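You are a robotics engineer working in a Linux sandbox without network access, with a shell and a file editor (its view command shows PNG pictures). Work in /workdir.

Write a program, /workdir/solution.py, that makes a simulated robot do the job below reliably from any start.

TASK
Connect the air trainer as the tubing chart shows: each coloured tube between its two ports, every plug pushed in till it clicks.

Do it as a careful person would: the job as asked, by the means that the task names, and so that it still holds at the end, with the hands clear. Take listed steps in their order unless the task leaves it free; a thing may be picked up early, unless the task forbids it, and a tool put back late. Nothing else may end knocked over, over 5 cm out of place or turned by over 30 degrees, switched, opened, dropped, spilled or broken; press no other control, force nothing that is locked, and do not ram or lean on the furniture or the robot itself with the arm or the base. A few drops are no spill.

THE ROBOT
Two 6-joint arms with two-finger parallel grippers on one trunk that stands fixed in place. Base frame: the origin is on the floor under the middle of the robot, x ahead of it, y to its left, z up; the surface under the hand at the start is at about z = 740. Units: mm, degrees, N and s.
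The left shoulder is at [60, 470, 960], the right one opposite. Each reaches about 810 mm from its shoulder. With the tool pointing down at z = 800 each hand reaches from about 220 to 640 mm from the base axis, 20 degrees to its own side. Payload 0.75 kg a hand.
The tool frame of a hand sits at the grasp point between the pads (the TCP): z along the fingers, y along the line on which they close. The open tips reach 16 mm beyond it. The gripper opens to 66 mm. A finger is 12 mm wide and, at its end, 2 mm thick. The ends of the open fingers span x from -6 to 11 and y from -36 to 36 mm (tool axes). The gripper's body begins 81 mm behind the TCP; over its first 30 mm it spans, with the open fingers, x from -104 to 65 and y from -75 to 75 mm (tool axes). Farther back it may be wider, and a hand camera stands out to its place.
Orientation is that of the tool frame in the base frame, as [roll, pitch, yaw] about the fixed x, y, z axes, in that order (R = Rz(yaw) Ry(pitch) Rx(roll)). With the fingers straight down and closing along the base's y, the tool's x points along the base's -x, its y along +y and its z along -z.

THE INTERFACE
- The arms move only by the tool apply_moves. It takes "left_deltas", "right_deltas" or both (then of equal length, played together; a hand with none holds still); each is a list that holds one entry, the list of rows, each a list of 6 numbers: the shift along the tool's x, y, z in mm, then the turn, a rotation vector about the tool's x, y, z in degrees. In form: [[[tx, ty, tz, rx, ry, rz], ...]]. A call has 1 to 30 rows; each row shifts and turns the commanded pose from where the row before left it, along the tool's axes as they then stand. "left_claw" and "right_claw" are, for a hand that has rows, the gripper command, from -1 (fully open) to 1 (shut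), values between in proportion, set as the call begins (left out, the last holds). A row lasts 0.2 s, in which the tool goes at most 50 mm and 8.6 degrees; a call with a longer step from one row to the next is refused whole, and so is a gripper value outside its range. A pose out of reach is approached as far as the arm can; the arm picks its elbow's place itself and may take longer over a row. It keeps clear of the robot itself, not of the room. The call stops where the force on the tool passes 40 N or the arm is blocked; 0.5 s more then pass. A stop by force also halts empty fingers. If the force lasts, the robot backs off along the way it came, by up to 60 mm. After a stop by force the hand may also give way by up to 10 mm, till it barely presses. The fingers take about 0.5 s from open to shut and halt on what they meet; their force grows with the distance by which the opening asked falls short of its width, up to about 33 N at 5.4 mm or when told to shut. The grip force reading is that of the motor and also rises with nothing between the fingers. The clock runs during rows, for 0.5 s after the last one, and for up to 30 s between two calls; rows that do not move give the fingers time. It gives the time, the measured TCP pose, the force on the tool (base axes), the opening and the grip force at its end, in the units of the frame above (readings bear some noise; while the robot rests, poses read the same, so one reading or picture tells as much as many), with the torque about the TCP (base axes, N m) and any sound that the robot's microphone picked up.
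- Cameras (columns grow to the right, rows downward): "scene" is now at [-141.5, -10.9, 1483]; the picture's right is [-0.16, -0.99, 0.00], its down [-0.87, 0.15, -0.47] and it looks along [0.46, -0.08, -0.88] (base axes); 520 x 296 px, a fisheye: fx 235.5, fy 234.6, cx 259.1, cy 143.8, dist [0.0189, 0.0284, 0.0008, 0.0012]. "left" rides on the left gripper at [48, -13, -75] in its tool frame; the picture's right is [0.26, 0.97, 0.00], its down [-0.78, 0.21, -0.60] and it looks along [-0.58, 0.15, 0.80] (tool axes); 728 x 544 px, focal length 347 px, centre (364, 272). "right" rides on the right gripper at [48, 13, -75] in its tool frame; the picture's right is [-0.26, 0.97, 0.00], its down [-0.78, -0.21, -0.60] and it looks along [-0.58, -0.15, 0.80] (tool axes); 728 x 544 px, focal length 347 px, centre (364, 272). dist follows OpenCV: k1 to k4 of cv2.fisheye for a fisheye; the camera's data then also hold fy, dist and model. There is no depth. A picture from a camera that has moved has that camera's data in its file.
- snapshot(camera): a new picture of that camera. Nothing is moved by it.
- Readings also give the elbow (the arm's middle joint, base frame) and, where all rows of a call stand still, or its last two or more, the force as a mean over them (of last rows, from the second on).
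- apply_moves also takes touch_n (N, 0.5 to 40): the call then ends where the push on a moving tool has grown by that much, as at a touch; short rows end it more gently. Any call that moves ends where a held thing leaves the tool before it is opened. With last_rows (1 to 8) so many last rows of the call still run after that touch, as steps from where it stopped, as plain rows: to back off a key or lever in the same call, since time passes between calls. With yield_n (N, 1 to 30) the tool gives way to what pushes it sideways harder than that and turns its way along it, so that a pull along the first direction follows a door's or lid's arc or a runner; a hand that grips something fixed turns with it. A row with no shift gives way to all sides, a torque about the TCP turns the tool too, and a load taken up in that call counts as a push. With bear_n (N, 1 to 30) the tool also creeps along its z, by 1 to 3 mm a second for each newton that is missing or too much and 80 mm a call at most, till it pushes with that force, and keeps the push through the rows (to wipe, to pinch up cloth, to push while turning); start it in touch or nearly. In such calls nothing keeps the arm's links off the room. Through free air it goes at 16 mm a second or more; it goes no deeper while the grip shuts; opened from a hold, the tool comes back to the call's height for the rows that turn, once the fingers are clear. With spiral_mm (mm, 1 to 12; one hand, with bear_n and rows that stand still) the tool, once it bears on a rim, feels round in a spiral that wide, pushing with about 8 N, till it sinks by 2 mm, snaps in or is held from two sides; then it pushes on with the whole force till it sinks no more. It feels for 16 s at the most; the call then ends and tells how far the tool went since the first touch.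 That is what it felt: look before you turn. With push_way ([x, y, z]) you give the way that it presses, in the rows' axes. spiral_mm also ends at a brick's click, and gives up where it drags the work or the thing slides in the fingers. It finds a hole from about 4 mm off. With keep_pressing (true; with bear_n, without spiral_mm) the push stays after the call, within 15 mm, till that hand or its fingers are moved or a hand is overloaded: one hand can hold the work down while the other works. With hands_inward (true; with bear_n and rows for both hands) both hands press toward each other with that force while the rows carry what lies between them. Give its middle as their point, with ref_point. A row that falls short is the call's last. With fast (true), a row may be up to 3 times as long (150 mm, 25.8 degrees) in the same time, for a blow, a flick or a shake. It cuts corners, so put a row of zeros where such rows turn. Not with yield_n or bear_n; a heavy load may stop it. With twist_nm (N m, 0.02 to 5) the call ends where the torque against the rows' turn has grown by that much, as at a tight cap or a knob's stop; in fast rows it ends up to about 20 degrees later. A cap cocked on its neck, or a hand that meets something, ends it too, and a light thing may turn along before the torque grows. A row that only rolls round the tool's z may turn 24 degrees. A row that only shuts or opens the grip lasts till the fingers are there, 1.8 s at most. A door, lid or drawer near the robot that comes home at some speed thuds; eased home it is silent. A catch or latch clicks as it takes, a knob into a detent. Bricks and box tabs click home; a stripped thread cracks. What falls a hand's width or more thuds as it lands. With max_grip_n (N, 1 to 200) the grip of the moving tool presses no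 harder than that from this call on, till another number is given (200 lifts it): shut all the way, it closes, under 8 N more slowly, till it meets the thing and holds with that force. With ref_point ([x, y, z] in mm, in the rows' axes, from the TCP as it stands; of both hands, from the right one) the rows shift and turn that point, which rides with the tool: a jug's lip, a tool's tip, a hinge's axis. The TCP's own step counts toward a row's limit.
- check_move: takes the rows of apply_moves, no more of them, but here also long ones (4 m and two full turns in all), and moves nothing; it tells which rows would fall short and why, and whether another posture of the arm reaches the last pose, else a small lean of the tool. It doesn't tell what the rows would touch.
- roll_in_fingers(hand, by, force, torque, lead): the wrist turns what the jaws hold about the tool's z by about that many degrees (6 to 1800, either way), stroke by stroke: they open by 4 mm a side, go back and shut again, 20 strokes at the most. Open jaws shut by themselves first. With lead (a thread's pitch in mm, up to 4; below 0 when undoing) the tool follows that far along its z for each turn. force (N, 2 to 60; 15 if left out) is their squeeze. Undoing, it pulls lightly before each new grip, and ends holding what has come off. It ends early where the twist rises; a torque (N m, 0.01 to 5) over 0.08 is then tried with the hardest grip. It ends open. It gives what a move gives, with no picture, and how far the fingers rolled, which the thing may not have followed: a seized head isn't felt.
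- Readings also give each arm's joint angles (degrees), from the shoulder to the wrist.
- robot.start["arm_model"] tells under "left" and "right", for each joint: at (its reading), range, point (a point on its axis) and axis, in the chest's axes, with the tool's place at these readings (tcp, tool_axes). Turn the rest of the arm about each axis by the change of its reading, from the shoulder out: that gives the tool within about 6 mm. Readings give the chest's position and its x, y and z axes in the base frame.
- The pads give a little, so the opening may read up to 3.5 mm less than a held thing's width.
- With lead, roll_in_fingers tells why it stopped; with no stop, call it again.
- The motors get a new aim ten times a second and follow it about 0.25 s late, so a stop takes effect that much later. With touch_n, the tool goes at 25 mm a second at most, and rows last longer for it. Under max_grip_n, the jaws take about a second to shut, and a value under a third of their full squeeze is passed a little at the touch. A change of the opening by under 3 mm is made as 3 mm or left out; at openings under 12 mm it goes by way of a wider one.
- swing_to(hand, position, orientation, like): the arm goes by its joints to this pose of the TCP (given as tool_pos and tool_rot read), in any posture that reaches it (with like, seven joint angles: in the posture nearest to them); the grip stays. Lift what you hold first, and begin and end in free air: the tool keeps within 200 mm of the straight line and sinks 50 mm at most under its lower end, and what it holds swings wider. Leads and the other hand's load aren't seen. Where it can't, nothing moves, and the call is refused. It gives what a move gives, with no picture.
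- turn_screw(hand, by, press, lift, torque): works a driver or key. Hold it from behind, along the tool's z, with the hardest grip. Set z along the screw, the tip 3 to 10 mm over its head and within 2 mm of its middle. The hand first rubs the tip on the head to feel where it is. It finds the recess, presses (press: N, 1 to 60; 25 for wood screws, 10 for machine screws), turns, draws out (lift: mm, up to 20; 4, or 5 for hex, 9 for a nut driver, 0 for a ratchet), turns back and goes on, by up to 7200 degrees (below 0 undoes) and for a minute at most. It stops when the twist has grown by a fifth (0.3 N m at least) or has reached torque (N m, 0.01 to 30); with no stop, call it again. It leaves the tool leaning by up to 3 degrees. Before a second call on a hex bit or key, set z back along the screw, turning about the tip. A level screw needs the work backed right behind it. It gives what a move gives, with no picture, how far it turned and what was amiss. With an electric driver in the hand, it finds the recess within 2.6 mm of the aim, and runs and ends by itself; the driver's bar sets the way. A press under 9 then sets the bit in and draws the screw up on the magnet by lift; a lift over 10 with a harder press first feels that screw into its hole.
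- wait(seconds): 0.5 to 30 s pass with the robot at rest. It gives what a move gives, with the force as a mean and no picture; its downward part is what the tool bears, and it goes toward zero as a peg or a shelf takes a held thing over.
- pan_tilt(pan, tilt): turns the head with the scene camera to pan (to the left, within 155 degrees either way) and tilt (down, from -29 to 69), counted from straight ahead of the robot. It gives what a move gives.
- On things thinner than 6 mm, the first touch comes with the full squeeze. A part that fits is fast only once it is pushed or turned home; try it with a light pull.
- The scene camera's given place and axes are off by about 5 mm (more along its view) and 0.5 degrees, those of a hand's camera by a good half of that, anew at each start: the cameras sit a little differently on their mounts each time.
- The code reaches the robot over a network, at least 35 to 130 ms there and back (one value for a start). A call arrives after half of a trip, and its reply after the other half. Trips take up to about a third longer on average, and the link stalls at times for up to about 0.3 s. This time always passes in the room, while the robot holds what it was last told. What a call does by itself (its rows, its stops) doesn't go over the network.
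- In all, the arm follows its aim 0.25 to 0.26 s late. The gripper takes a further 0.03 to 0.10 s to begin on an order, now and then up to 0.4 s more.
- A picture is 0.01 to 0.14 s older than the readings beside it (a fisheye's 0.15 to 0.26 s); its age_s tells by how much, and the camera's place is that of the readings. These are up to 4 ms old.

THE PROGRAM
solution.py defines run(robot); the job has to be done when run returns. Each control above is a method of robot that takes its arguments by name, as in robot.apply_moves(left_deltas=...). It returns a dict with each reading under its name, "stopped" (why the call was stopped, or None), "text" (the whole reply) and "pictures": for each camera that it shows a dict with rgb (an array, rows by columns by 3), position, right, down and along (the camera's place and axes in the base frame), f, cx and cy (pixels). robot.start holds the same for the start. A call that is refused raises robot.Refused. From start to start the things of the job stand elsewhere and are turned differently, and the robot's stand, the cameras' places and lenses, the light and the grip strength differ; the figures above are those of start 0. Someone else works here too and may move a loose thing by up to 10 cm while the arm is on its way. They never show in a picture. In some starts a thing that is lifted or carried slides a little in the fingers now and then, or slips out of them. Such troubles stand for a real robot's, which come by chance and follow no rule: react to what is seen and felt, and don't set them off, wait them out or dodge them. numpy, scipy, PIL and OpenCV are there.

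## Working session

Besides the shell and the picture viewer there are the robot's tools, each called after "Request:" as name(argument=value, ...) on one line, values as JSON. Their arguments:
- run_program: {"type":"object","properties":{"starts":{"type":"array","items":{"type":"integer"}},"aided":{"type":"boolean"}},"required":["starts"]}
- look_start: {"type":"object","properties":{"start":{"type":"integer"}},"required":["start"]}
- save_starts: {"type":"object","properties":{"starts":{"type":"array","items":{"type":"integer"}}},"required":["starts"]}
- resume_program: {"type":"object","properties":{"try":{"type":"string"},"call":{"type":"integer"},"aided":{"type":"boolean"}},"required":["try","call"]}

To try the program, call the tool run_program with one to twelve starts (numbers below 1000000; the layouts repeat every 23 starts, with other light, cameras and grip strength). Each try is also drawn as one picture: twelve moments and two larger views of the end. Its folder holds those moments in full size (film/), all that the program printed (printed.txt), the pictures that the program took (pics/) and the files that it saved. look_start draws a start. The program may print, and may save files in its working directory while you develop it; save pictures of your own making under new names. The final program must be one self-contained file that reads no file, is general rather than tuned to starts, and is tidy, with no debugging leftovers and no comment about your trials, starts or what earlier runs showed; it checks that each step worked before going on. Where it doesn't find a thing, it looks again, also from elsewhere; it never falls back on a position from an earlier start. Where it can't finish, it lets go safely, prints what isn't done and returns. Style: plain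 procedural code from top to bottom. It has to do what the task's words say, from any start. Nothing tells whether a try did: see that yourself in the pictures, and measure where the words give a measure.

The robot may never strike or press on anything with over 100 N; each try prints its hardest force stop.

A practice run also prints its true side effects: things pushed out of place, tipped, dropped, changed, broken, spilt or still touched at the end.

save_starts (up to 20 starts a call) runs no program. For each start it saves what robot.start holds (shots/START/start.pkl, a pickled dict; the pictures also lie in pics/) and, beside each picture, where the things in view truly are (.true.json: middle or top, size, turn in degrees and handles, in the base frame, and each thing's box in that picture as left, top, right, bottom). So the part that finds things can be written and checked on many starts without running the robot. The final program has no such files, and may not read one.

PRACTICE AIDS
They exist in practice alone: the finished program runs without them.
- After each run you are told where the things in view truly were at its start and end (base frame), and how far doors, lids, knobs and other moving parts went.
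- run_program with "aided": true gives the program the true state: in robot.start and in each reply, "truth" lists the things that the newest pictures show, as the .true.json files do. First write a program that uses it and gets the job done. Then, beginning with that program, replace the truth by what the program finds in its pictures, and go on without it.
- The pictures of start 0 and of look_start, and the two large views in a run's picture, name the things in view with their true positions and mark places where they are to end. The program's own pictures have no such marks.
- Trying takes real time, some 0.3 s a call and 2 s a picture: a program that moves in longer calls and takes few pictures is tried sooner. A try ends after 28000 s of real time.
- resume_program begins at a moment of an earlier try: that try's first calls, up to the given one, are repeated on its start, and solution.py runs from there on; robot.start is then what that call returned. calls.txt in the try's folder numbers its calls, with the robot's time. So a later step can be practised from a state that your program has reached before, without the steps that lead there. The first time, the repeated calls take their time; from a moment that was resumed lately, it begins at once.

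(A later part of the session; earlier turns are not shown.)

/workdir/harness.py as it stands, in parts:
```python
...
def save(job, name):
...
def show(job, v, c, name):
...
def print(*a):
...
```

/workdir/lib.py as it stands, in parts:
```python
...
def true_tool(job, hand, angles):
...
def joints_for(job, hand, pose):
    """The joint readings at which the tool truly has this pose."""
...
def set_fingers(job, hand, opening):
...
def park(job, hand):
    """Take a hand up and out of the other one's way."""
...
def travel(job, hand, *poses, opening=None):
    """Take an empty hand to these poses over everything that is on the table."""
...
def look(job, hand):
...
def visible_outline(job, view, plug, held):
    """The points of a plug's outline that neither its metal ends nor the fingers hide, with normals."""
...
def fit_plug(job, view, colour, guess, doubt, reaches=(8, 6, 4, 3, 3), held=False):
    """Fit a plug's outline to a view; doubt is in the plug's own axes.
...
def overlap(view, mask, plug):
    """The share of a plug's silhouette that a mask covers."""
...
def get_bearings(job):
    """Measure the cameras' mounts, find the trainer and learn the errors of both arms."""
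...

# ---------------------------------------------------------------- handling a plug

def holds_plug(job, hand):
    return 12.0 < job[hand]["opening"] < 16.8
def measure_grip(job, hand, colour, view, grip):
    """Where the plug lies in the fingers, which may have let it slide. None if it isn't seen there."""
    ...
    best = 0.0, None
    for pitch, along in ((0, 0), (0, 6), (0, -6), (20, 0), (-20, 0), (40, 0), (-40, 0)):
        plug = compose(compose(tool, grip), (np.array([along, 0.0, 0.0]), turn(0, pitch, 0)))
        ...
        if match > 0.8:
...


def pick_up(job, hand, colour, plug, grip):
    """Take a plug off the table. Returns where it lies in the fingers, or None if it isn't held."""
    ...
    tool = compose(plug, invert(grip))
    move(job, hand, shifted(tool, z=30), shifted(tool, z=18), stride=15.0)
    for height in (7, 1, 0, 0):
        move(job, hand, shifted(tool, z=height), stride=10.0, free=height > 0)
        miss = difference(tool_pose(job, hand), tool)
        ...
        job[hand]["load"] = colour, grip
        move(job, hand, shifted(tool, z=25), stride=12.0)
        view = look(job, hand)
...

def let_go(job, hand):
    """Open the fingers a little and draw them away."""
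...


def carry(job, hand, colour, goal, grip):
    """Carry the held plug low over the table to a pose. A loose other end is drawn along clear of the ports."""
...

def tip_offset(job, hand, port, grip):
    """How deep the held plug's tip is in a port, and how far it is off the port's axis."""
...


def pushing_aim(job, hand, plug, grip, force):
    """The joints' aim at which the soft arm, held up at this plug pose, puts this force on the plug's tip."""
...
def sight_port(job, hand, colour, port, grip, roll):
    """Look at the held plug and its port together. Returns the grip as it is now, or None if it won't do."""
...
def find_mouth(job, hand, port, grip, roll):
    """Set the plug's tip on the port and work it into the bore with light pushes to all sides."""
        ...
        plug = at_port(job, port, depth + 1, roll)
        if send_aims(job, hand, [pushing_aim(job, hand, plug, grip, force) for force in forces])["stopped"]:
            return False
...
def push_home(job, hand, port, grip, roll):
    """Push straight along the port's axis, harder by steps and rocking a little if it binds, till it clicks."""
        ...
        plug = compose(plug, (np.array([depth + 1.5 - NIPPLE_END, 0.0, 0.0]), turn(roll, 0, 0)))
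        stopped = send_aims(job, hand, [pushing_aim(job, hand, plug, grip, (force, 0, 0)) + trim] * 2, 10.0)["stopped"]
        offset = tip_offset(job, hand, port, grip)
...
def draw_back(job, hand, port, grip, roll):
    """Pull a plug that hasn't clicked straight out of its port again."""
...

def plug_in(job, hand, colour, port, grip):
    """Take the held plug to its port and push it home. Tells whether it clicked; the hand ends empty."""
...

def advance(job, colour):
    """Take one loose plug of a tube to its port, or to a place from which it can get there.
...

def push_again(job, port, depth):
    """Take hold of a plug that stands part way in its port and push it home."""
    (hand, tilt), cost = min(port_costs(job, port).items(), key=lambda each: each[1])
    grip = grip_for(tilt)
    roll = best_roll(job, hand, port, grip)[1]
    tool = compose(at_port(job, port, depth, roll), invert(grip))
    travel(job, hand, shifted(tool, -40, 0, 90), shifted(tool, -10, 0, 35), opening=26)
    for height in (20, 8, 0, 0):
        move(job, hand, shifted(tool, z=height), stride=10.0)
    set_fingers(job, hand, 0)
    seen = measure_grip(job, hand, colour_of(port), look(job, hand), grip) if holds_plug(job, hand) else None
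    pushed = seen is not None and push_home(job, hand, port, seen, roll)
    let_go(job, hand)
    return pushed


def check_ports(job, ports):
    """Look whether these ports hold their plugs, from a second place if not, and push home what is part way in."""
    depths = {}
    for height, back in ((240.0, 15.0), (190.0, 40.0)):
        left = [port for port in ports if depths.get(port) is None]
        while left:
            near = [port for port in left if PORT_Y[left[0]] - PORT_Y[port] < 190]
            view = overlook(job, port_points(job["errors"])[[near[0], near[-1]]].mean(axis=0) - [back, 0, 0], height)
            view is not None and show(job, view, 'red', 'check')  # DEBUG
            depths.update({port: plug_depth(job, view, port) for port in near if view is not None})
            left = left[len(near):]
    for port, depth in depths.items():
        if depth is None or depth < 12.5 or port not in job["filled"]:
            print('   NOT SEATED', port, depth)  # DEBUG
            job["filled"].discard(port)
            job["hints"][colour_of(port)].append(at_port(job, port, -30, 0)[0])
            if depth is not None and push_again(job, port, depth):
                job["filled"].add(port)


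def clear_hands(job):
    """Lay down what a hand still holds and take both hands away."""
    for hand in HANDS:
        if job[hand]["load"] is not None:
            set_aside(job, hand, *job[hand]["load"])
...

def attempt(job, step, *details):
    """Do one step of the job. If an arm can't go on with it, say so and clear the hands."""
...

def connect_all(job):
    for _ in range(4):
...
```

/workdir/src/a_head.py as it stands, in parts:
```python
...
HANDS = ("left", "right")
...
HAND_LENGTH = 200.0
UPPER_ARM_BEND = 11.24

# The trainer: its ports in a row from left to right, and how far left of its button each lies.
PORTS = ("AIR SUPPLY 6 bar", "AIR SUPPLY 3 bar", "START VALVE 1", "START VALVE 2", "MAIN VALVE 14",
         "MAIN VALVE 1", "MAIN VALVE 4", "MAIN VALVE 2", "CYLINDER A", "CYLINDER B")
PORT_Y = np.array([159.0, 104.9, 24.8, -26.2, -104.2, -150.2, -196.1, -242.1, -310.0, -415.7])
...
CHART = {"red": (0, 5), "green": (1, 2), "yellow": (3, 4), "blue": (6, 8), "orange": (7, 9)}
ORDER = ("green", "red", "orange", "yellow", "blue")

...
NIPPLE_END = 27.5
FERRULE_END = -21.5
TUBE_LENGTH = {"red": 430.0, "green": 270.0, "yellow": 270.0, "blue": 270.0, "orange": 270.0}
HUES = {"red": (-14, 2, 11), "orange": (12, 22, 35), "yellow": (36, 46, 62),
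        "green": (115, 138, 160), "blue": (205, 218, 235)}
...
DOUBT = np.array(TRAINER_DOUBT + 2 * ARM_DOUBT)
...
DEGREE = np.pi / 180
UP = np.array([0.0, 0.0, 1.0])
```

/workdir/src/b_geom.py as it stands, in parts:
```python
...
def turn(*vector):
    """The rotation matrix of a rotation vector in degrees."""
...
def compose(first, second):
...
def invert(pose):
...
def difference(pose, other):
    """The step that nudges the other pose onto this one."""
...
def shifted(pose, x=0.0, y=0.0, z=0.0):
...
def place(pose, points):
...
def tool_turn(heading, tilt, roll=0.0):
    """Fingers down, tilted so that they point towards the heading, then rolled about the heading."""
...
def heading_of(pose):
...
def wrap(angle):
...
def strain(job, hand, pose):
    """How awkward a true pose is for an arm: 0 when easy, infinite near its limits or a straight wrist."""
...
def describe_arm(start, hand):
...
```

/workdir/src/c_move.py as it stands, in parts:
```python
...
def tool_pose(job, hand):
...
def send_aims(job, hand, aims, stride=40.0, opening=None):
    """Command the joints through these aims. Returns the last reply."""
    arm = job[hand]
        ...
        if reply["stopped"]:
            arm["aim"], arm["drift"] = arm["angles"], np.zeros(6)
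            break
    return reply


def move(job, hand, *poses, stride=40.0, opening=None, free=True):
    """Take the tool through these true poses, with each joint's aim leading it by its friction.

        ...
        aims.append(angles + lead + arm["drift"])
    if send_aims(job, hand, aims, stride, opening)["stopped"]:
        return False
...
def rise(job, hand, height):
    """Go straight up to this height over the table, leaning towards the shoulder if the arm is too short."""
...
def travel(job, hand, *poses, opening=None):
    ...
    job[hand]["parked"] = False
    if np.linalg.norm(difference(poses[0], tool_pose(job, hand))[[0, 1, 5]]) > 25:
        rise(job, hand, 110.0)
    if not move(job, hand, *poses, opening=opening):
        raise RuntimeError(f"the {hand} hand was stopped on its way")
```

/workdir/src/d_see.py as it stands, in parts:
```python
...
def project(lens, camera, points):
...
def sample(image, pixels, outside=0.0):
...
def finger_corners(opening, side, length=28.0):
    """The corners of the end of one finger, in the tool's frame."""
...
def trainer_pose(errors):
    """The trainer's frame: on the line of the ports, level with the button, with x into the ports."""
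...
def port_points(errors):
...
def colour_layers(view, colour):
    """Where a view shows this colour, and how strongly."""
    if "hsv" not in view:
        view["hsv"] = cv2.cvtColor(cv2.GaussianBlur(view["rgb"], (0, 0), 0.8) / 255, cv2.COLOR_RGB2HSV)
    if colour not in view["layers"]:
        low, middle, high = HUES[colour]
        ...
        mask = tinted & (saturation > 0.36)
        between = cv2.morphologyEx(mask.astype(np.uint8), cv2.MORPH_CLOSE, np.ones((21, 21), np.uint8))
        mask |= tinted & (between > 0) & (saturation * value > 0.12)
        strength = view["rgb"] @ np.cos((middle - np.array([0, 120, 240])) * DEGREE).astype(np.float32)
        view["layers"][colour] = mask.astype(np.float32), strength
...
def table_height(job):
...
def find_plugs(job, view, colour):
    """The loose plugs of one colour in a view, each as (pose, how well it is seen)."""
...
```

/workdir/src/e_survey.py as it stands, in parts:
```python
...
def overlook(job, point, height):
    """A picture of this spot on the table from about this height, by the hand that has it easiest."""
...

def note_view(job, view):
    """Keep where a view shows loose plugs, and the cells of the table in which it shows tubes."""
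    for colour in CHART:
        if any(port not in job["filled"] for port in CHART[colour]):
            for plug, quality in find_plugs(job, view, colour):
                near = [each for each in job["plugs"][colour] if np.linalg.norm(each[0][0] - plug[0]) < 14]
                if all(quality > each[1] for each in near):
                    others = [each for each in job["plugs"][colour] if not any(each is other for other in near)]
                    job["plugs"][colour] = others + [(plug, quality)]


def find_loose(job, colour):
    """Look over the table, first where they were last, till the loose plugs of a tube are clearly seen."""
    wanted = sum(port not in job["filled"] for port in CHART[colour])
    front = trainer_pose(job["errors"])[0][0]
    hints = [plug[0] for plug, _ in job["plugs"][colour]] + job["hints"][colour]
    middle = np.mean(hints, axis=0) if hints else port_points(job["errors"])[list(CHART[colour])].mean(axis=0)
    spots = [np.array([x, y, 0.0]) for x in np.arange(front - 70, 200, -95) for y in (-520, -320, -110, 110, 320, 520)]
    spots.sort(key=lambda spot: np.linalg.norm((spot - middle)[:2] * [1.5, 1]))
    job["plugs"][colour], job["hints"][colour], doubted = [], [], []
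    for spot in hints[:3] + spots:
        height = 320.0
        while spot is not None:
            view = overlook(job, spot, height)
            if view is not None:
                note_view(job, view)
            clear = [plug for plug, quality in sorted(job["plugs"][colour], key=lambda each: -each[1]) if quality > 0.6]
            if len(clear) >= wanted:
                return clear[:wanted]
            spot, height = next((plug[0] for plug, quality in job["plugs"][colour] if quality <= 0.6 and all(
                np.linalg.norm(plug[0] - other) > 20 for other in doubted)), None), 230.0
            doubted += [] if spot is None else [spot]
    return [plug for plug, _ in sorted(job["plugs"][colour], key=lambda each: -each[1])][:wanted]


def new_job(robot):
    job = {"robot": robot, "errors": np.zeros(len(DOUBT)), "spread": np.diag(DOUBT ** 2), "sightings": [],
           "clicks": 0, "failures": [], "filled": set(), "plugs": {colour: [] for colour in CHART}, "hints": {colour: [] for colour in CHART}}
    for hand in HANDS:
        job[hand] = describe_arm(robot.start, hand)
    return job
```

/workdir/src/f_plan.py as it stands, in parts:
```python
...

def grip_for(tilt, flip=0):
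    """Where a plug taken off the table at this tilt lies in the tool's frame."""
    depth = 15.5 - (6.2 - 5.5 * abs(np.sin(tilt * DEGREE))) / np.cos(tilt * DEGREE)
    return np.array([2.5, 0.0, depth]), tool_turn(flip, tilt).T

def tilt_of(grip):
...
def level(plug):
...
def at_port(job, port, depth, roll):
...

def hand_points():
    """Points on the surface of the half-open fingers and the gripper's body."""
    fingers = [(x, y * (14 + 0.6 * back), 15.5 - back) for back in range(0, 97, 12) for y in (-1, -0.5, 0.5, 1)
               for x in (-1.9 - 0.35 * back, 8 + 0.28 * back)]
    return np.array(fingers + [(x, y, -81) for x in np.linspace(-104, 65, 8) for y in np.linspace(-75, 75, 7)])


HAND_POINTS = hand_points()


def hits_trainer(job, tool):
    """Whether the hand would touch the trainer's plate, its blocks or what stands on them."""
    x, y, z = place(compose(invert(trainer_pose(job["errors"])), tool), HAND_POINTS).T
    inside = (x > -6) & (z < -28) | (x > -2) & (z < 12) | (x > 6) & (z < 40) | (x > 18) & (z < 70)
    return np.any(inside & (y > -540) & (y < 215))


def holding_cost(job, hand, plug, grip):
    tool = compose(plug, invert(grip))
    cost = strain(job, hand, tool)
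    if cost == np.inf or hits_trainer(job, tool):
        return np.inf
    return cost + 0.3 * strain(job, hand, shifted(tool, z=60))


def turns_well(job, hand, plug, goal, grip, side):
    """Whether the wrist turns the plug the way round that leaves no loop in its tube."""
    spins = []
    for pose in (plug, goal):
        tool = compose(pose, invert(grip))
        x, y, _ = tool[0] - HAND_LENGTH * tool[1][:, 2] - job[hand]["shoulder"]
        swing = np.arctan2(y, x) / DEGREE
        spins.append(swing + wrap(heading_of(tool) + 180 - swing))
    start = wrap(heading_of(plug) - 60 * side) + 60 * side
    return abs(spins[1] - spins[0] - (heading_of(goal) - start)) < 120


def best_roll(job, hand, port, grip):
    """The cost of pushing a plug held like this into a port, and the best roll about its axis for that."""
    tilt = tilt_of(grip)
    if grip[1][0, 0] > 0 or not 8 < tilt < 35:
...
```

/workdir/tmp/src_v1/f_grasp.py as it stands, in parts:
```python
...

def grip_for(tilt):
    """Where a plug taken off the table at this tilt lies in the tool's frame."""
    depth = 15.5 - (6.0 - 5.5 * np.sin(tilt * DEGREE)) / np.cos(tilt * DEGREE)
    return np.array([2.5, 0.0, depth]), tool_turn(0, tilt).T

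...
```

```bash
cd /workdir && mkdir -p tmp/old1 && cp src/*.py tmp/old1/ && python3 - <<'E'
import re
def sub(path, old, new):
    s=open(path).read(); assert s.count(old)==1,(path,old,s.count(old)); open(path,'w').write(s.replace(old,new))
sub('src/a_head.py','ORDER = ("green", "red", "orange", "yellow", "blue")','ORDER = ("green", "orange", "red", "yellow", "blue")')
sub('src/a_head.py','UPPER_ARM_BEND = 11.24\n','UPPER_ARM_BEND = 11.24\nTRUNK_FRONT = 176.0\n')
sub('src/a_head.py','FERRULE_END = -21.5\n','FERRULE_END = -21.5\nTUBE_RADIUS = 3.0\n')
sub('src/d_see.py','''        view["hsv"] = cv2.cvtColor(cv2.GaussianBlur(view["rgb"], (0, 0), 0.8) / 255, cv2.COLOR_RGB2HSV)
''','''        rgb = cv2.GaussianBlur(view["rgb"], (0, 0), 0.8) / 255
        some = rgb[::4, ::4].reshape(-1, 3)
        cast = some[(np.ptp(some, axis=1) < 0.25 * some.max(axis=1)) & (some.max(axis=1) < 0.95)].mean(axis=0)
        view["hsv"] = cv2.cvtColor(rgb * cast.mean() / cast, cv2.COLOR_RGB2HSV)
''')
sub('src/d_see.py','''        between = cv2.morphologyEx(mask.astype(np.uint8), cv2.MORPH_CLOSE, np.ones((21, 21), np.uint8))
        mask |= tinted & (between > 0) & (saturation * value > 0.12)
''','''        beside = cv2.dilate(mask.astype(np.uint8), np.ones((31, 31), np.uint8)) > 0
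        mask |= tinted & beside & (saturation > 0.2) & (saturation * value > 0.07)
''')
s=open('src/d_see.py').read()
s+='''

# ---------------------------------------------------------------- the tubes

def trace_tube(view, colour, start, length):
    """Poses 4 mm apart along a tube that lies on the table, going on from this one as far as it shows."""
    ridge = cv2.GaussianBlur(colour_layers(view, colour)[0], (0, 0), 2.0)
    kinks, bends = (each.ravel() for each in np.meshgrid(np.arange(-20.0, 21, 4), np.arange(-6.0, 7)))
    path = [start]
    while 4 * len(path) <= length:
        headings = heading_of(path[-1]) + kinks[:, None] + bends[:, None] * np.arange(12)
        steps = 2 * np.stack([np.cos(headings * DEGREE), np.sin(headings * DEGREE), 0 * headings], -1)
        arcs = path[-1][0] + steps.cumsum(axis=1)
        fits = sample(ridge, project(view["lens"], view["camera"], arcs)).mean(axis=1)
        best = np.argmax(fits - (kinks / 80) ** 2 - (bends / 25) ** 2)
        if fits[best] < 0.3:
            break
        path.append((arcs[best, 1], turn(0, 0, headings[best, 1])))
    return path


def clutter(view, colour, point, depth, width):
    """The share of the table round a point that a view shows covered by tubes of other colours."""
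    across = np.stack(np.meshgrid(np.linspace(-1.6, 1.6, 41), np.linspace(-1.6, 1.6, 41), 0.0), -1)[:, :, 0]
    pixels = project(view["lens"], view["camera"], point + across * [depth, width, 0])
    covered = sum(sample(colour_layers(view, other)[0], pixels) for other in CHART if other != colour)
    return np.average(covered, weights=np.exp(-np.sum(across ** 2, axis=-1)))
'''
open('src/d_see.py','w').write(s)

# moving
sub('src/c_move.py','''    """Command the joints through these aims. Returns the last reply."""''','''    """Command the joints through these aims. Tells whether they got through."""''')
sub('src/c_move.py','''            arm["aim"], arm["drift"] = arm["angles"], np.zeros(6)
            break
    return reply
''','''            arm["aim"], arm["drift"] = arm["angles"], np.zeros(6)
            return False
        if "out of reach" in reply["text"]:
            arm["aim"] = arm["angles"] + arm["drift"]
            return False
    return True
''')
sub('src/c_move.py','if send_aims(job, hand, aims, stride, opening)["stopped"]:','if not send_aims(job, hand, aims, stride, opening):')
sub('src/c_move.py','''    if np.linalg.norm(difference(poses[0], tool_pose(job, hand))[[0, 1, 5]]) > 25:
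        rise(job, hand, 110.0)
    if not move(job, hand, *poses, opening=opening):
        raise RuntimeError(f"the {hand} hand was stopped on its way")
''','''    for height in (110.0, 170.0):
        if np.linalg.norm(difference(poses[0], tool_pose(job, hand))[[0, 1, 5]]) > 25:
            rise(job, hand, height)
        if move(job, hand, *poses, opening=opening):
            return
    raise RuntimeError(f"the {hand} hand was stopped on its way")
''')

# survey
s=open('src/e_survey.py').read()
s=s[:s.index('def note_view')]+'''def note_view(job, view):
    """Keep where a view shows loose plugs, unless they were seen better before."""
    for colour in CHART:
        if open_ports(job, colour):
            for plug, quality in find_plugs(job, view, colour):
                near = [each for each in job["plugs"][colour] if np.linalg.norm(each[0][0] - plug[0]) < 14]
                if all(quality > each[1] for each in near):
                    others = [each for each in job["plugs"][colour] if not any(each is other for other in near)]
                    job["plugs"][colour] = sorted(others + [(plug, quality)], key=lambda each: -each[1])


def find_loose(job, colour):
    """Look over the table, first where they were last, till the loose plugs of a tube are seen."""
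    wanted, front = len(open_ports(job, colour)), trainer_pose(job["errors"])[0][0]
    hints = job["hints"][colour] + [plug[0] for plug, _ in job["plugs"][colour]]
    middle = hints[0] if hints else port_points(job["errors"])[list(CHART[colour])].mean(axis=0)
    spots = [np.array([x, y, 0.0]) for x in np.arange(front - 70, 200, -110) for y in (-520, -320, -110, 110, 320, 520)]
    spots.sort(key=lambda spot: np.linalg.norm((spot - middle)[:2] * [1.5, 1]))
    job["plugs"][colour], job["hints"][colour], doubted = [], [], []
    for spot in hints[:3] + spots:
        height = 320.0
        while spot is not None:
            view = overlook(job, spot, height)
            if view is not None:
                note_view(job, view)
                show(job, view, colour, 'find')  # DEBUG
            unsure = [plug[0] for plug, quality in job["plugs"][colour][:wanted] if quality < 0.6
                      and all(np.linalg.norm(plug[0] - other) > 20 for other in doubted)]
            spot, height = unsure[0] if unsure else None, 230.0
            doubted += unsure[:1]
        if sum(quality > 0.3 for _, quality in job["plugs"][colour]) >= wanted:
            break
    return [level(plug) for plug, _ in job["plugs"][colour][:wanted]]


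def open_ports(job, colour):
    return [port for port in CHART[colour] if port not in job["filled"]]


def new_job(robot):
    job = {"robot": robot, "errors": np.zeros(len(DOUBT)), "spread": np.diag(DOUBT ** 2), "sightings": [],
           "clicks": 0, "failures": [], "filled": set()}
    for notes in ("plugs", "hints", "tries"):
        job[notes] = {colour: [] for colour in CHART}
    for hand in HANDS:
        job[hand] = describe_arm(robot.start, hand)
    return job
'''
open('src/e_survey.py','w').write(s)

s=open('src/f_plan.py').read()
s=s[:s.index('def hand_points')]+'''def hand_points():
    """Points on the surface of the half-open fingers and the gripper's body."""
    fingers = [(x, y * (14 + 0.6 * back), 15.5 - back) for back in range(0, 97, 12) for y in (-1, -0.5, 0.5, 1)
               for x in (-1.9 - 0.35 * back, 8 + 0.28 * back)]
    around = np.arange(0, 360, 30) * DEGREE
    return np.array(fingers + [(85 * np.cos(a) - 20, 75 * np.sin(a), z) for a in around for z in (-81, -111)])


HAND_POINTS = hand_points()


def pose_cost(job, hand, tool):
    """The strain of a tool pose; infinite where the hand would touch the robot's trunk or the trainer."""
    cost = strain(job, hand, tool)
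    if cost == np.inf or place(tool, HAND_POINTS)[:, 0].min() < TRUNK_FRONT:
        return np.inf
    x, y, z = place(compose(invert(trainer_pose(job["errors"])), tool), HAND_POINTS).T
    inside = (x > -6) & (z < -28) | (x > -2) & (z < 12) | (x > 6) & (z < 40) | (x > 18) & (z < 70)
    return np.inf if np.any(inside & (y > -540) & (y < 215)) else cost


def holding_cost(job, hand, plug, grip):
    tool = compose(plug, invert(grip))
    return pose_cost(job, hand, tool) + 0.3 * strain(job, hand, shifted(tool, z=60))


def wrist_turn(job, hand, first, last):
    """How far the tool turns about the vertical as the joints take it from one pose to another."""
    spins = []
    for tool in (first, last):
        x, y, _ = tool[0] - HAND_LENGTH * tool[1][:, 2] - job[hand]["shoulder"]
        swing = np.arctan2(y, x) / DEGREE
        spins.append(swing + wrap(heading_of(tool) + 180 - swing))
    return spins[1] - spins[0]


def colour_of(port):
    return next(colour for colour in CHART if port in CHART[colour])


def side_of_port(port):
    return 1 if port == CHART[colour_of(port)][0] else -1


def unwound(heading, port):
    """A tube end's heading, counted so that turning it back to zero leaves no loop in the tube."""
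    return wrap(heading - 60 * side_of_port(port)) + 60 * side_of_port(port)


def best_roll(job, hand, port, grip):
    """The cost of pushing a plug held like this into a port, and the best roll about its axis for that."""
    tilt = tilt_of(grip)
    if grip[1][0, 0] > 0 or not 8 < tilt < 35:
        return np.inf, 0
    costs = [(holding_cost(job, hand, at_port(job, port, 14, roll), grip)
              + 0.3 * strain(job, hand, compose(at_port(job, port, -50, roll), invert(grip))) + (roll / 14) ** 2, roll)
             for roll in (0, 10, -10, 20, -20)]
    cost, roll = min(costs)
    return cost + ((tilt - 21) / 8) ** 2, roll


def direct_ways(job, plug, port):
    """The ways, each as (cost, hand, tilt), to take a plug from the table straight to its port."""
    ways = []
    for hand, tilt in itertools.product(HANDS, TILTS):
        grip = grip_for(tilt)
        cost = holding_cost(job, hand, plug, grip) + best_roll(job, hand, port, grip)[0]
        turned = wrist_turn(job, hand, *(compose(pose, invert(grip)) for pose in (plug, at_port(job, port, 0, 0))))
        if cost < np.inf and abs(turned + unwound(heading_of(plug), port)) < 120:
            ways.append((cost + 3 * job["failures"].count((port, hand, tilt)), hand, tilt))
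    return ways


def pair_up(job, colour, plugs):
    """Each loose plug with its port. The one that leads as the tube goes to its ports comes first."""
    ports, points = open_ports(job, colour), port_points(job["errors"])
    if len(plugs) < len(ports):
        ports = [ports[int(plugs[0][0][1] > points[ports, 1].mean()) - 1]]
    pairs = list(zip(sorted(plugs, key=lambda plug: -plug[0][1]), ports))
    return pairs if sum(points[port, 1] - plug[0][1] for plug, port in pairs) > 0 else pairs[::-1]


def lies_badly(job, colour, pairs):
    """Whether a short tube had better be laid out afresh before its first plug is taken."""
    if len(pairs) < 2 or TUBE_LENGTH[colour] > LONGEST_LIFTED:
        return False
    stretch = np.linalg.norm(port_points(job["errors"])[pairs[0][1]] - pairs[1][0][0])
    return stretch > TUBE_LENGTH[colour] + 20 or not all(direct_ways(job, *pair) for pair in pairs)


# ---------------------------------------------------------------- choosing how to shift a tube

FINGERTIPS = np.vstack([finger_corners(10, side)[:4] for side in (1, -1)])
LEANS = sorted(itertools.product(range(-40, 41, 10), range(-30, 31, 10)), key=lambda lean: np.hypot(*lean))


def pinch_pose(job, hand, point, heading, height):
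    """The cost and the easiest pose of a hand that pinches a tube of this heading so high over a point."""
    best = np.inf, None
    for tilt, roll in LEANS:
        cost = (tilt / 20) ** 2 + (roll / (10 if height < 5 else 20)) ** 2
        if cost < best[0]:
            rotation = tool_turn(heading, tilt, roll)
            tips = FINGERTIPS @ rotation.T
            tool = np.r_[point[:2] - tips.mean(axis=0)[:2], table_height(job) + height - tips[:, 2].min()], rotation
            best = min(best, (cost + pose_cost(job, hand, tool), tool), key=lambda each: each[0])
    return best


def pinches(job, colour, view, path, port):
    """The best place on a traced tube for each hand and way round of its fingers.

    A short loose tube is taken by its middle, so that it hangs as a U; otherwise a tube is taken near the plug."""
    length = TUBE_LENGTH[colour]
    liftable = length <= LONGEST_LIFTED and len(open_ports(job, colour)) == 2
    best = {}
    for step in range(10, len(path) - 1, 2):
        spot, along = path[step], 4.0 * step
        whole = liftable and abs(along - length / 2) < 30
        if whole or along < 130:
            cost = abs(along - length / 2) / 8 if whole else 12 * liftable + abs(along - 65) / 15
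            cost += 60 * clutter(view, colour, spot[0], 12, 12) + 4 * job["failures"].count((port, step // 5))
            turned = wrap(2 * (90 - heading_of(spot))) / 2 if whole else (
                45 * side_of_port(port) - unwound(heading_of(spot) + 180, port))
            for hand, flip in itertools.product(HANDS, (0, 180)):
                ease, tool = pinch_pose(job, hand, spot[0], heading_of(spot) + flip, 0)
                if cost + ease < best.get((hand, flip, whole), {"cost": np.inf})["cost"]:
                    best[hand, flip, whole] = {
                        "cost": cost + ease, "hand": hand, "step": step, "whole": whole, "tool": tool, "turned": turned,
                        "heading": heading_of(spot) + flip, "flip": flip,
                        "hang": (max(along, length - along) if whole else along) + NIPPLE_END - FERRULE_END}
    return list(best.values())


def laying_points(pinch, landing, port):
    """Where the fingertips go, each as (x, y, height), to set a hanging plug on a landing and draw it flat."""
    way = 0.0 if pinch["whole"] else 45 * side_of_port(port) * DEGREE
    run = 0.92 * pinch["hang"] if pinch["whole"] else pinch["hang"] + 8
    first = np.r_[landing[:2], pinch["hang"] - 10]
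    last = np.array([landing[0] - run * np.cos(way), landing[1] - run * np.sin(way), 10.0])
    return np.vstack([first + 55 * UP, np.linspace(first, last, 5)])


def landings(job, colour, pinch, port):
    """The places, each with its cost, on which a pinched tube's plug can be set down on the way to its port."""
    ports, front = port_points(job["errors"]), trainer_pose(job["errors"])[0][0]
    target = ports[list(CHART[colour]) if pinch["whole"] else [port], 1].mean()
    fixed = [place(at_port(job, other, 14, 0), [FERRULE_END, 0, 0]) - table_height(job) * UP
             for other in CHART[colour] if other in job["filled"]]
    places = []
    for back, aside in itertools.product((70, 85, 125, 165), np.arange(-400, 401, 20)):
        landing = np.array([front - back, target + aside, table_height(job)])
        cost = abs(aside) / 25 + abs(back - 85) / 20
        points = laying_points(pinch, landing, port)[[0, -1]]
        slack = TUBE_LENGTH[colour] - 4 * pinch["step"] - 25
        if cost > min([each[0] for each in places], default=np.inf) + 6 or points[1, 0] < 225 or any(
                np.linalg.norm(points - end, axis=1).max() > slack for end in fixed):
            continue
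        for point in points:
            ease, tool = pinch_pose(job, pinch["hand"], point, pinch["heading"] + pinch["turned"], point[2])
            cost += 0.3 * ease
        if cost < np.inf and abs(wrist_turn(job, pinch["hand"], pinch["tool"], tool) - pinch["turned"]) < 120:
            places.append((cost, landing))
    return sorted(places, key=lambda each: each[0])
'''
s=s.replace('''def grip_for(tilt, flip=0):''','''def grip_for(tilt):''').replace('tool_turn(flip, tilt).T','tool_turn(0, tilt).T')
s=s.replace("itertools.product((70, 85, 125, 165), np.arange(-400, 401, 20))","itertools.product((85, 70, 125, 165), sorted(range(-400, 401, 20), key=abs))")
open('src/f_plan.py','w').write(s)
sub('src/a_head.py','HUES = {','LONGEST_LIFTED = 300.0\nTILTS = (13, 21, 28)\nHUES = {')
E
```

```text
(no output)
```

```bash
cd /workdir && python3 - <<'E'
def sub(path, old, new):
    s=open(path).read(); assert s.count(old)==1,(path,old,s.count(old)); open(path,'w').write(s.replace(old,new))
def between(path, a, b, new):
    s=open(path).read(); i=s.index(a); j=s.index(b,i) if b else len(s); open(path,'w').write(s[:i]+new+s[j:])
g='src/g_act.py'
sub(g,'''# ---------------------------------------------------------------- handling a plug

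''','''# ---------------------------------------------------------------- taking, carrying and letting go

def reach_down(job, hand, tool):
    """Lower the open fingers to this pose, with care on the last stretch, and shut them."""
    move(job, hand, shifted(tool, z=30), shifted(tool, z=18), stride=15.0)
    for height in (7, 1, 0, 0):
        move(job, hand, shifted(tool, z=height), stride=10.0, free=height > 1)
        miss = difference(tool_pose(job, hand), tool)
        if height < 2 and miss[2] < 1.0 and np.linalg.norm(miss[:2]) < 2.5:
            break
    set_fingers(job, hand, 0)
    print('   shut', job[hand]["opening"], 'miss', miss)  # DEBUG


def haul(job, hand, poses):
    """Carry what is in the fingers through these poses. Tells whether it neither slipped out nor snagged."""
    arm = job[hand]
    for last, pose in zip([tool_pose(job, hand)] + poses, poses):
        if not move(job, hand, pose, stride=20.0) or arm["opening"] < 1.0:
            print('   LOST or stopped', arm["opening"])  # DEBUG
            return False
        lag = np.linalg.norm(tool_pose(job, hand)[0] - pose[0])
        (lag > 7 or np.linalg.norm(arm["force"]) > 8) and print('   haul', pose[0], 'lag %.1f' % lag, arm["force"])  # DEBUG
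        if lag > 10 and np.linalg.norm(arm["force"]) > 10:
            print('   SNAG')  # DEBUG
            move(job, hand, last, stride=20.0, free=False)
            return False
    return True


def let_go(job, hand):
    """Open the fingers a little and draw them away."""
    set_fingers(job, hand, max(job[hand]["opening"], 7) + 11)
    job[hand]["load"] = None
    tool = tool_pose(job, hand)
    back = -tool[1][:, 2] * [1, 1, 0]
    move(job, hand, shifted(tool, *(15 * UP + 15 * back)), shifted(tool, *(45 * UP + 25 * back)), stride=15.0)


def set_aside(job, hand):
    """Lay down whatever is in the fingers near where it is, clear of the ports."""
    colour, job[hand]["load"] = job[hand]["load"], None
    tool = tool_pose(job, hand)
    if job[hand]["opening"] > 1.0:
        tool = shifted(tool, x=min(0.0, trainer_pose(job["errors"])[0][0] - 85 - tool[0][0]))
        low = shifted(tool, z=table_height(job) + 5 - place(tool, FINGERTIPS)[:, 2].min())
        move(job, hand, tool, shifted(low, z=10), stride=15.0, free=False)
        move(job, hand, low, stride=8.0, free=False)
    let_go(job, hand)
    job["hints"][colour].insert(0, tool[0])


# ---------------------------------------------------------------- shifting a tube

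def plan_shift(job, colour, plug, port):
    """Look at a tube and at where it should go. Returns its path, the pinch and the landing, or None."""
    view = overlook(job, place(plug, [-90, 0, 0]), 300.0)
    if view is None:
        return None
    plug = min([each for each, _ in find_plugs(job, view, colour)] + [shifted(plug, z=20)],
               key=lambda each: np.linalg.norm(each[0] - plug[0]))
    ferrule = np.r_[place(plug, [FERRULE_END, 0, 0])[:2], table_height(job) + TUBE_RADIUS]
    path = trace_tube(view, colour, (ferrule, turn(0, 0, heading_of(plug) + 180)), 180)
    show(job, view, colour, 'trace')  # DEBUG
    plans = [(pinch, landings(job, colour, pinch, port)) for pinch in pinches(job, colour, view, path, port)]
    plans = [(pinch, places) for pinch, places in plans if places]
    print('   traced', len(path), 'plans', len(plans))  # DEBUG
    if not plans:
        return None
    pinch, places = min(plans, key=lambda plan: plan[0]["cost"] + plan[1][0][0])
    view = overlook(job, places[0][1] - [30, 0, 0], 300.0)
    if view is not None:
        places = [(cost + 60 * clutter(view, colour, landing - [30, 0, 0], 30, 55 if pinch["whole"] else 25), landing)
                  for cost, landing in places]
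    return path, pinch, min(places, key=lambda each: each[0])[1]


def pinch_tube(job, colour, path, pinch):
    """Look at the chosen place on a tube from close by, and pinch it. Tells whether it is held."""
    hand, tool, spot = pinch["hand"], pinch["tool"], path[pinch["step"]]
    travel(job, hand, shifted(tool, z=90), shifted(tool, z=48), opening=18)
    view = look(job, hand)
    show(job, view, colour, 'pinch')  # DEBUG
    for aside in (0, 5, -5):
        near = trace_tube(view, colour, compose(path[pinch["step"] - 5], (np.array([0.0, aside, 0.0]), np.eye(3))), 28)
        if len(near) > 6 and abs(wrap(heading_of(near[5]) - heading_of(spot))) < 30:
            reach_down(job, hand, shifted(tool, *(near[5][0] - spot[0])))
            if 1.0 < job[hand]["opening"] < 6.5:
                job[hand]["load"] = colour
                return True
            let_go(job, hand)
            break
    return False


def shift_tube(job, colour, plug, port):
    """Lift a tube till its plug hangs free, and lay it out with the plug pointing at the trainer.

    It goes as near to the port as the hand reaches. Tells whether there was a way to try that."""
    plan = plan_shift(job, colour, plug, port)
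    if plan is None:
        return False
    path, pinch, landing = plan
    hand, spot = pinch["hand"], path[pinch["step"]][0]
    print('   shift', hand, 'whole' if pinch["whole"] else 'near', 4 * pinch["step"], spot, round(pinch["heading"]), round(pinch["turned"]), 'cost %.1f' % pinch["cost"], 'to', landing)  # DEBUG
    if not pinch_tube(job, colour, path, pinch):
        print('   FAILED pinch')  # DEBUG
        job["failures"].append((port, pinch["step"] // 5))
        return True
    top, *laying = laying_points(pinch, landing, port)
    low = np.r_[spot[:2], 35.0]
    high = np.array([max(spot[0], 290.0), spot[1], top[2]]) if len(open_ports(job, colour)) == 2 else low
    shares = np.linspace(0, 1, 2 + int(np.linalg.norm(top - high) / 80 + abs(pinch["turned"]) / 60))
    way = [(point, 0.0) for point in np.linspace(low, high, 1 + int((high[2] - low[2]) / 55), endpoint=False)]
    way += [(high + share * (top - high), share) for share in shares]
    carrying, lowering = ([pinch_pose(job, hand, point, pinch["heading"] + share * pinch["turned"], point[2])[1]
                           for point, share in points] for points in (way, [(point, 1.0) for point in laying]))
    job["plugs"][colour] = []
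    if haul(job, hand, [pose for pose in carrying if pose is not None]):
        move(job, hand, *[pose for pose in lowering if pose is not None], stride=12.0, free=False)
        job["hints"][colour].insert(0, landing - [40, 0, 0])
        let_go(job, hand)
    else:
        print('   FAILED shift')  # DEBUG
        job["failures"].append((port, pinch["step"] // 5))
        set_aside(job, hand)
    return True


# ---------------------------------------------------------------- handling a plug

''')
sub(g,"for pitch, along in ((0, 0), (0, 6), (0, -6), (20, 0), (-20, 0), (40, 0), (-40, 0)):","for pitch, along in ((0, 0), (0, 6), (0, -6), (20, 0), (-20, 0), (40, 0), (-40, 0), (0, -12)):")
between(g,'''    move(job, hand, shifted(tool, z=30), shifted(tool, z=18), stride=15.0)
    for height in (7, 1, 0, 0):
        move(job, hand, shifted(tool, z=height), stride=10.0, free=height > 0)''','''        move(job, hand, shifted(tool, z=25), stride=12.0)''','''    reach_down(job, hand, tool)
    if holds_plug(job, hand):
        job[hand]["load"] = colour
''')
s=open(g).read(); i=s.index('def let_go',s.index('def pick_up')); j=s.index('def tip_offset')
s=s[:i]+'''def carry(job, hand, goal, grip):
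    """Carry the held plug low over the table to a pose."""
    start, height = compose(tool_pose(job, hand), grip), table_height(job) + 62
    first, last = (joints_for(job, hand, compose((np.r_[pose[0][:2], height], pose[1]), invert(grip)))
                   for pose in (start, goal))
    poses = []
    for share in np.linspace(0, 1, 2 + int(np.linalg.norm(goal[0] - start[0]) / 50 + np.abs(last - first).max() / 40)):
        rotation = compose(true_tool(job, hand, first + share * (last - first)), grip)[1]
        poses.append(compose((np.r_[(start[0] + share * (goal[0] - start[0]))[:2], height], rotation), invert(grip)))
    return haul(job, hand, [pose for pose in poses if strain(job, hand, pose) < np.inf])


'''+s[j:]
open(g,'w').write(s)
sub(g,'''if send_aims(job, hand, [pushing_aim(job, hand, plug, grip, force) for force in forces])["stopped"]:''','''if not send_aims(job, hand, [pushing_aim(job, hand, plug, grip, force) for force in forces]):''')
sub(g,'''stopped = send_aims(job, hand, [pushing_aim(job, hand, plug, grip, (force, 0, 0)) + trim] * 2, 10.0)["stopped"]''','''stopped = not send_aims(job, hand, [pushing_aim(job, hand, plug, grip, (force, 0, 0)) + trim] * 2, 10.0)''')
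between(g,'def plug_in',None,'''def plug_in(job, hand, colour, port, grip, roll):
    """Line the held plug up with its port and push it home. Tells whether it clicked."""
    for _ in range(4):
        grip = sight_port(job, hand, colour, port, grip, roll)
        if grip is None:
            break
        if find_mouth(job, hand, port, grip, roll) and push_home(job, hand, port, grip, roll):
            return True
        draw_back(job, hand, port, grip, roll)
    return False
''')
h='src/h_job.py'
between(h,'def advance','def push_again','''def connect(job, colour, plug, port, hand, tilt):
    """Take a plug from the table and push it into its port. Tells how far that got; the hand ends empty."""
    grip = pick_up(job, hand, colour, plug, grip_for(tilt))
    if grip is None:
        return "stuck"
    job["plugs"][colour] = [each for each in job["plugs"][colour] if np.linalg.norm(each[0][0] - plug[0]) > 5]
    cost, roll = best_roll(job, hand, port, grip)
    if cost == np.inf or not carry(job, hand, at_port(job, port, -55, roll), grip):
        set_aside(job, hand)
        return "stuck"
    if not plug_in(job, hand, colour, port, grip, roll):
        set_aside(job, hand)
        check_ports(job, [port])
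        return "missed"
    job["filled"].add(port)
    let_go(job, hand)
    return "in"


def advance(job, colour):
    """Take one loose plug of a tube to its port, or lay the tube so that it can be. Tells if there was a way."""
    save(job, 'c%d' % job['robot'].n)  # DEBUG
    plugs, tries = find_loose(job, colour), job["tries"][colour]
    if not plugs:
        print(colour, 'NOT FOUND')  # DEBUG
        return False
    pairs = pair_up(job, colour, plugs)
    ways = [(cost + 20 * rank, *pair, hand, tilt) for rank, pair in enumerate(pairs)
            for cost, hand, tilt in direct_ways(job, *pair)]
    print(colour, 'call', job["robot"].n, [(p[0].round(), round(heading_of(p)), port) for p, port in pairs], ways and [(round(w[0], 1), *w[2:]) for w in sorted(ways, key=lambda way: way[0])[:1]])  # DEBUG
    if not ways or tries[-2:] == ["stuck", "stuck"] or tries.count("shifted") < 4 and lies_badly(job, colour, pairs):
        if any(shift_tube(job, colour, *pair) for pair in pairs):
            tries.append("shifted")
            return True
    if ways:
        _, plug, port, hand, tilt = min(ways, key=lambda way: way[0])
        tries.append(connect(job, colour, plug, port, hand, tilt))
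        job["failures"] += [(port, hand, tilt)] * (tries[-1] != "in")
        tries[-1] != "in" and print('   FAILED', tries[-1])  # DEBUG
    return bool(ways)


def plug_depth(job, view, port):
    """How deep a view shows the right plug in a port: zero if the port is bare, None if the view doesn't tell."""
    colour = colour_of(port)
    for depth in (SEATED, 8.0, 2.0):
        plug, match, visible = fit_plug(job, view, colour, at_port(job, port, depth, 0), (5, 1, 1, 15, 2, 2), (6, 4, 3, 3))
        tip = (place(plug, [NIPPLE_END, 0, 0]) - port_points(job["errors"])[port]) @ trainer_pose(job["errors"])[1]
        if match > 0.6 and visible > 0.5 and tip[0] > 1 and np.hypot(*tip[1:]) < 4:
            return tip[0]
    plug = at_port(job, port, SEATED, 0)
    in_sight = visible_outline(job, view, plug, False)[2] > 0.6
    return 0.0 if in_sight and overlap(view, colour_layers(view, colour)[0], plug) < 0.2 else None


def see_depths(job, ports, height, back):
    """How deep the plugs stand in some neighbouring ports, measured against the other plugs in the picture."""
    view = overlook(job, port_points(job["errors"])[[ports[0], ports[-1]]].mean(axis=0) - [back, 0, 0], height)
    if view is None:
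        return {}
    show(job, view, 'red', 'check')  # DEBUG
    around = [port for port in job["filled"] if PORT_Y[ports[-1]] - 90 < PORT_Y[port] < PORT_Y[ports[0]] + 90]
    depths = {port: plug_depth(job, view, port) for port in set(ports + around)}
    home = [depth for depth in depths.values() if depth and depth > 9]
    error = np.median(home) - SEATED if len(home) > 2 else 0.0
    print('   check', ports, {p: d and round(float(d), 1) for p, d in depths.items()})  # DEBUG
    return {port: depths[port] and max(depths[port] - error, 1.0) for port in ports if depths[port] is not None}


''')
between(h,'def push_again','def attempt','''def push_again(job, port, depth):
    """Take hold of a plug that stands part way in its port and push it home. Tells whether it clicked."""
    (_, roll), hand = min((best_roll(job, hand, port, grip_for(TILTS[1])), hand) for hand in HANDS)
    grip = grip_for(TILTS[1])
    tool = compose(at_port(job, port, depth, roll), invert(grip))
    travel(job, hand, shifted(tool, -40, 0, 90), shifted(tool, -10, 0, 45), opening=26)
    reach_down(job, hand, tool)
    seen = measure_grip(job, hand, colour_of(port), look(job, hand), grip) if holds_plug(job, hand) else None
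    pushed = seen is not None and push_home(job, hand, port, seen, roll)
    let_go(job, hand)
    return pushed


def check_ports(job, ports):
    """Look whether these ports hold their plugs, again from elsewhere if in doubt, and push home what isn't."""
    depths = {}
    for height, back in ((240.0, 15.0), (190.0, 40.0), (160.0, 25.0)):
        left = [port for port in ports if 0 < depths.get(port, 1.0) < SEATED - 1.8]
        while left:
            near = [port for port in left if PORT_Y[left[0]] - PORT_Y[port] < 190]
            depths.update(see_depths(job, near, height, back))
            left = left[len(near):]
    for port, depth in depths.items():
        if depth == 0:
            port in job["filled"] and print('   NOT SEATED', port, depth)  # DEBUG
            job["filled"].discard(port)
            job["unsure"].discard(port)
            job["hints"][colour_of(port)].append(at_port(job, port, -50, 0)[0])
        elif depth < SEATED - 1.8 or port in job["unsure"] or port not in job["filled"]:
            print('   NOT SEATED', port, depth)  # DEBUG
            job["filled"].add(port)
            job["unsure"].add(port)
            if push_again(job, port, depth):
                job["unsure"].discard(port)


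def clear_hands(job):
    """Lay down what a hand still holds and take both hands away."""
    for hand in HANDS:
        if job[hand]["load"] is not None:
            set_aside(job, hand)
        park(job, hand)


''')
between(h,'def connect_all',None,'''def missing(job):
    return [port for port in range(len(PORTS)) if port not in job["filled"] or port in job["unsure"]]


def connect_all(job):
    """Go through the tubes and check all ports, and again for what is still missing."""
    for _ in range(5):
        for colour in ORDER:
            for _ in range(9):
                if not open_ports(job, colour) or not attempt(job, advance, colour):
                    break
        save(job, 'c%d' % job['robot'].n)  # DEBUG
        attempt(job, check_ports, list(range(len(PORTS))))
        if not missing(job):
            return


def run(robot):
    job = new_job(robot)
    robot.job = job  # DEBUG
    try:
        get_bearings(job)
        print('trainer', trainer_pose(job['errors'])[0], job['errors'][3])  # DEBUG
        connect_all(job)
        clear_hands(job)
    except (RuntimeError, robot.Refused) as trouble:
        print("Had to give up:", trouble)
    for port in missing(job):
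        print(f"Not done: the {colour_of(port)} tube has not clicked into {PORTS[port]}.")
    if not missing(job):
        print("All five tubes are connected.")
''')
sub('src/e_survey.py','"filled": set()}','"filled": set(), "unsure": set()}')
sub('src/a_head.py','FERRULE_END = -21.5\n','FERRULE_END = -21.5\nSEATED = 14.7\n')
E
cat build.sh; ./build.sh; python3 -c "import lib"; python3 -m pyflakes lib.py 2>/dev/null | head; ls shots | head -30; cat tmp/drawlay.py | head -30; cat tmp/brief.sh
```

```text
#!/bin/bash
cd /workdir; cat src/[a-z]_*.py | sed 's/^from scipy import ndimage$/from scipy import ndimage\nfrom harness import *  # DEBUG/' > lib.py
0
1
10
11
12
13
14
15
16
17
18
19
2
20
21
22
23
24
3
4
5
6
7
8
9
import pickle,cv2,numpy as np,sys; sys.path.insert(0,'/workdir')
from lib import *
L=pickle.load(open('tmp/lay.pkl','rb'))
C={'red':(0,0,220),'green':(0,160,0),'yellow':(0,210,230),'blue':(220,80,0),'orange':(0,130,255)}
S=0.3
def px(p): return (int((560-p[1])*S),int((600-p[0])*S))
def U(a,ha,b,hb,length):
    da=np.array([np.cos(ha*DEGREE),np.sin(ha*DEGREE)]); db=np.array([np.cos(hb*DEGREE),np.sin(hb*DEGREE)])
    a=np.array(a[:2])-24.5*da; b=np.array(b[:2])-24.5*db; t=np.linspace(0,1,40)[:,None]
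    for k in range(20,400,2):
        P=(1-t)**3*a+3*t*(1-t)**2*(a-k*da)+3*t*t*(1-t)*(b-k*db)+t**3*b
        if np.linalg.norm(np.diff(P,axis=0),axis=1).sum()>length: break
    return P
ims=[]
for s in range(23):
    l=L[s]; im=np.full((int(420*S),int(1080*S),3),255,np.uint8)
    fx,by=l.get('port',{1:(519,213)}.get(s,(519,163)))
    cv2.line(im,px((200,560)),px((200,-520)),(0,0,0)); cv2.line(im,px((fx,by+215)),px((fx,by-540)),(0,0,0)); cv2.line(im,px((200,0)),px((220,0)),(0,0,0))
    for c in C:
        a,b=[(fx-10,by+PORT_Y[p]) for p in CHART[c]]
        P=U(a,0,b,0,TUBE_LENGTH[c]-10)
        cv2.polylines(im,[np.array([px(p) for p in P])],False,tuple(int(0.35*v+165) for v in C[c]),1,cv2.LINE_AA)
    for c in C:
        pl=l['plugs'][c]
        for p,h in pl:
            d=np.array([np.cos(h*DEGREE),np.sin(h*DEGREE)]); cv2.line(im,px(np.array(p[:2])-20*d),px(np.array(p[:2])+20*d),C[c],4)
        if len(pl)==2: cv2.polylines(im,[np.array([px(p) for p in U(*pl[0],*pl[1],TUBE_LENGTH[c])])],False,C[c],2,cv2.LINE_AA)
    cv2.putText(im,str(s),(3,14),0,0.5,(0,0,0),1); cv2.rectangle(im,(0,0),(im.shape[1]-1,im.shape[0]-1),(150,150,150)); ims.append(im)
ims.append(ims[0]*0+255)
cv2.imwrite('tmp/m.png',np.vstack([np.hstack(ims[r:r+4]) for r in range(0,24,4)]))
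#!/bin/bash
grep -v "checkpoint\|   near\|   push\|   line\|   carry\|   seek\|snap\|   back\|^   check\|   grip\|None {'stops so far\|^   pick\|^   shut 1[34]" $1/debug.txt | sed 's/array//g; s/np.float64//g; s/  */ /g; s/\.,/,/g; s/\.\]/]/g; s/[()]//g' | cut -c1-130
```

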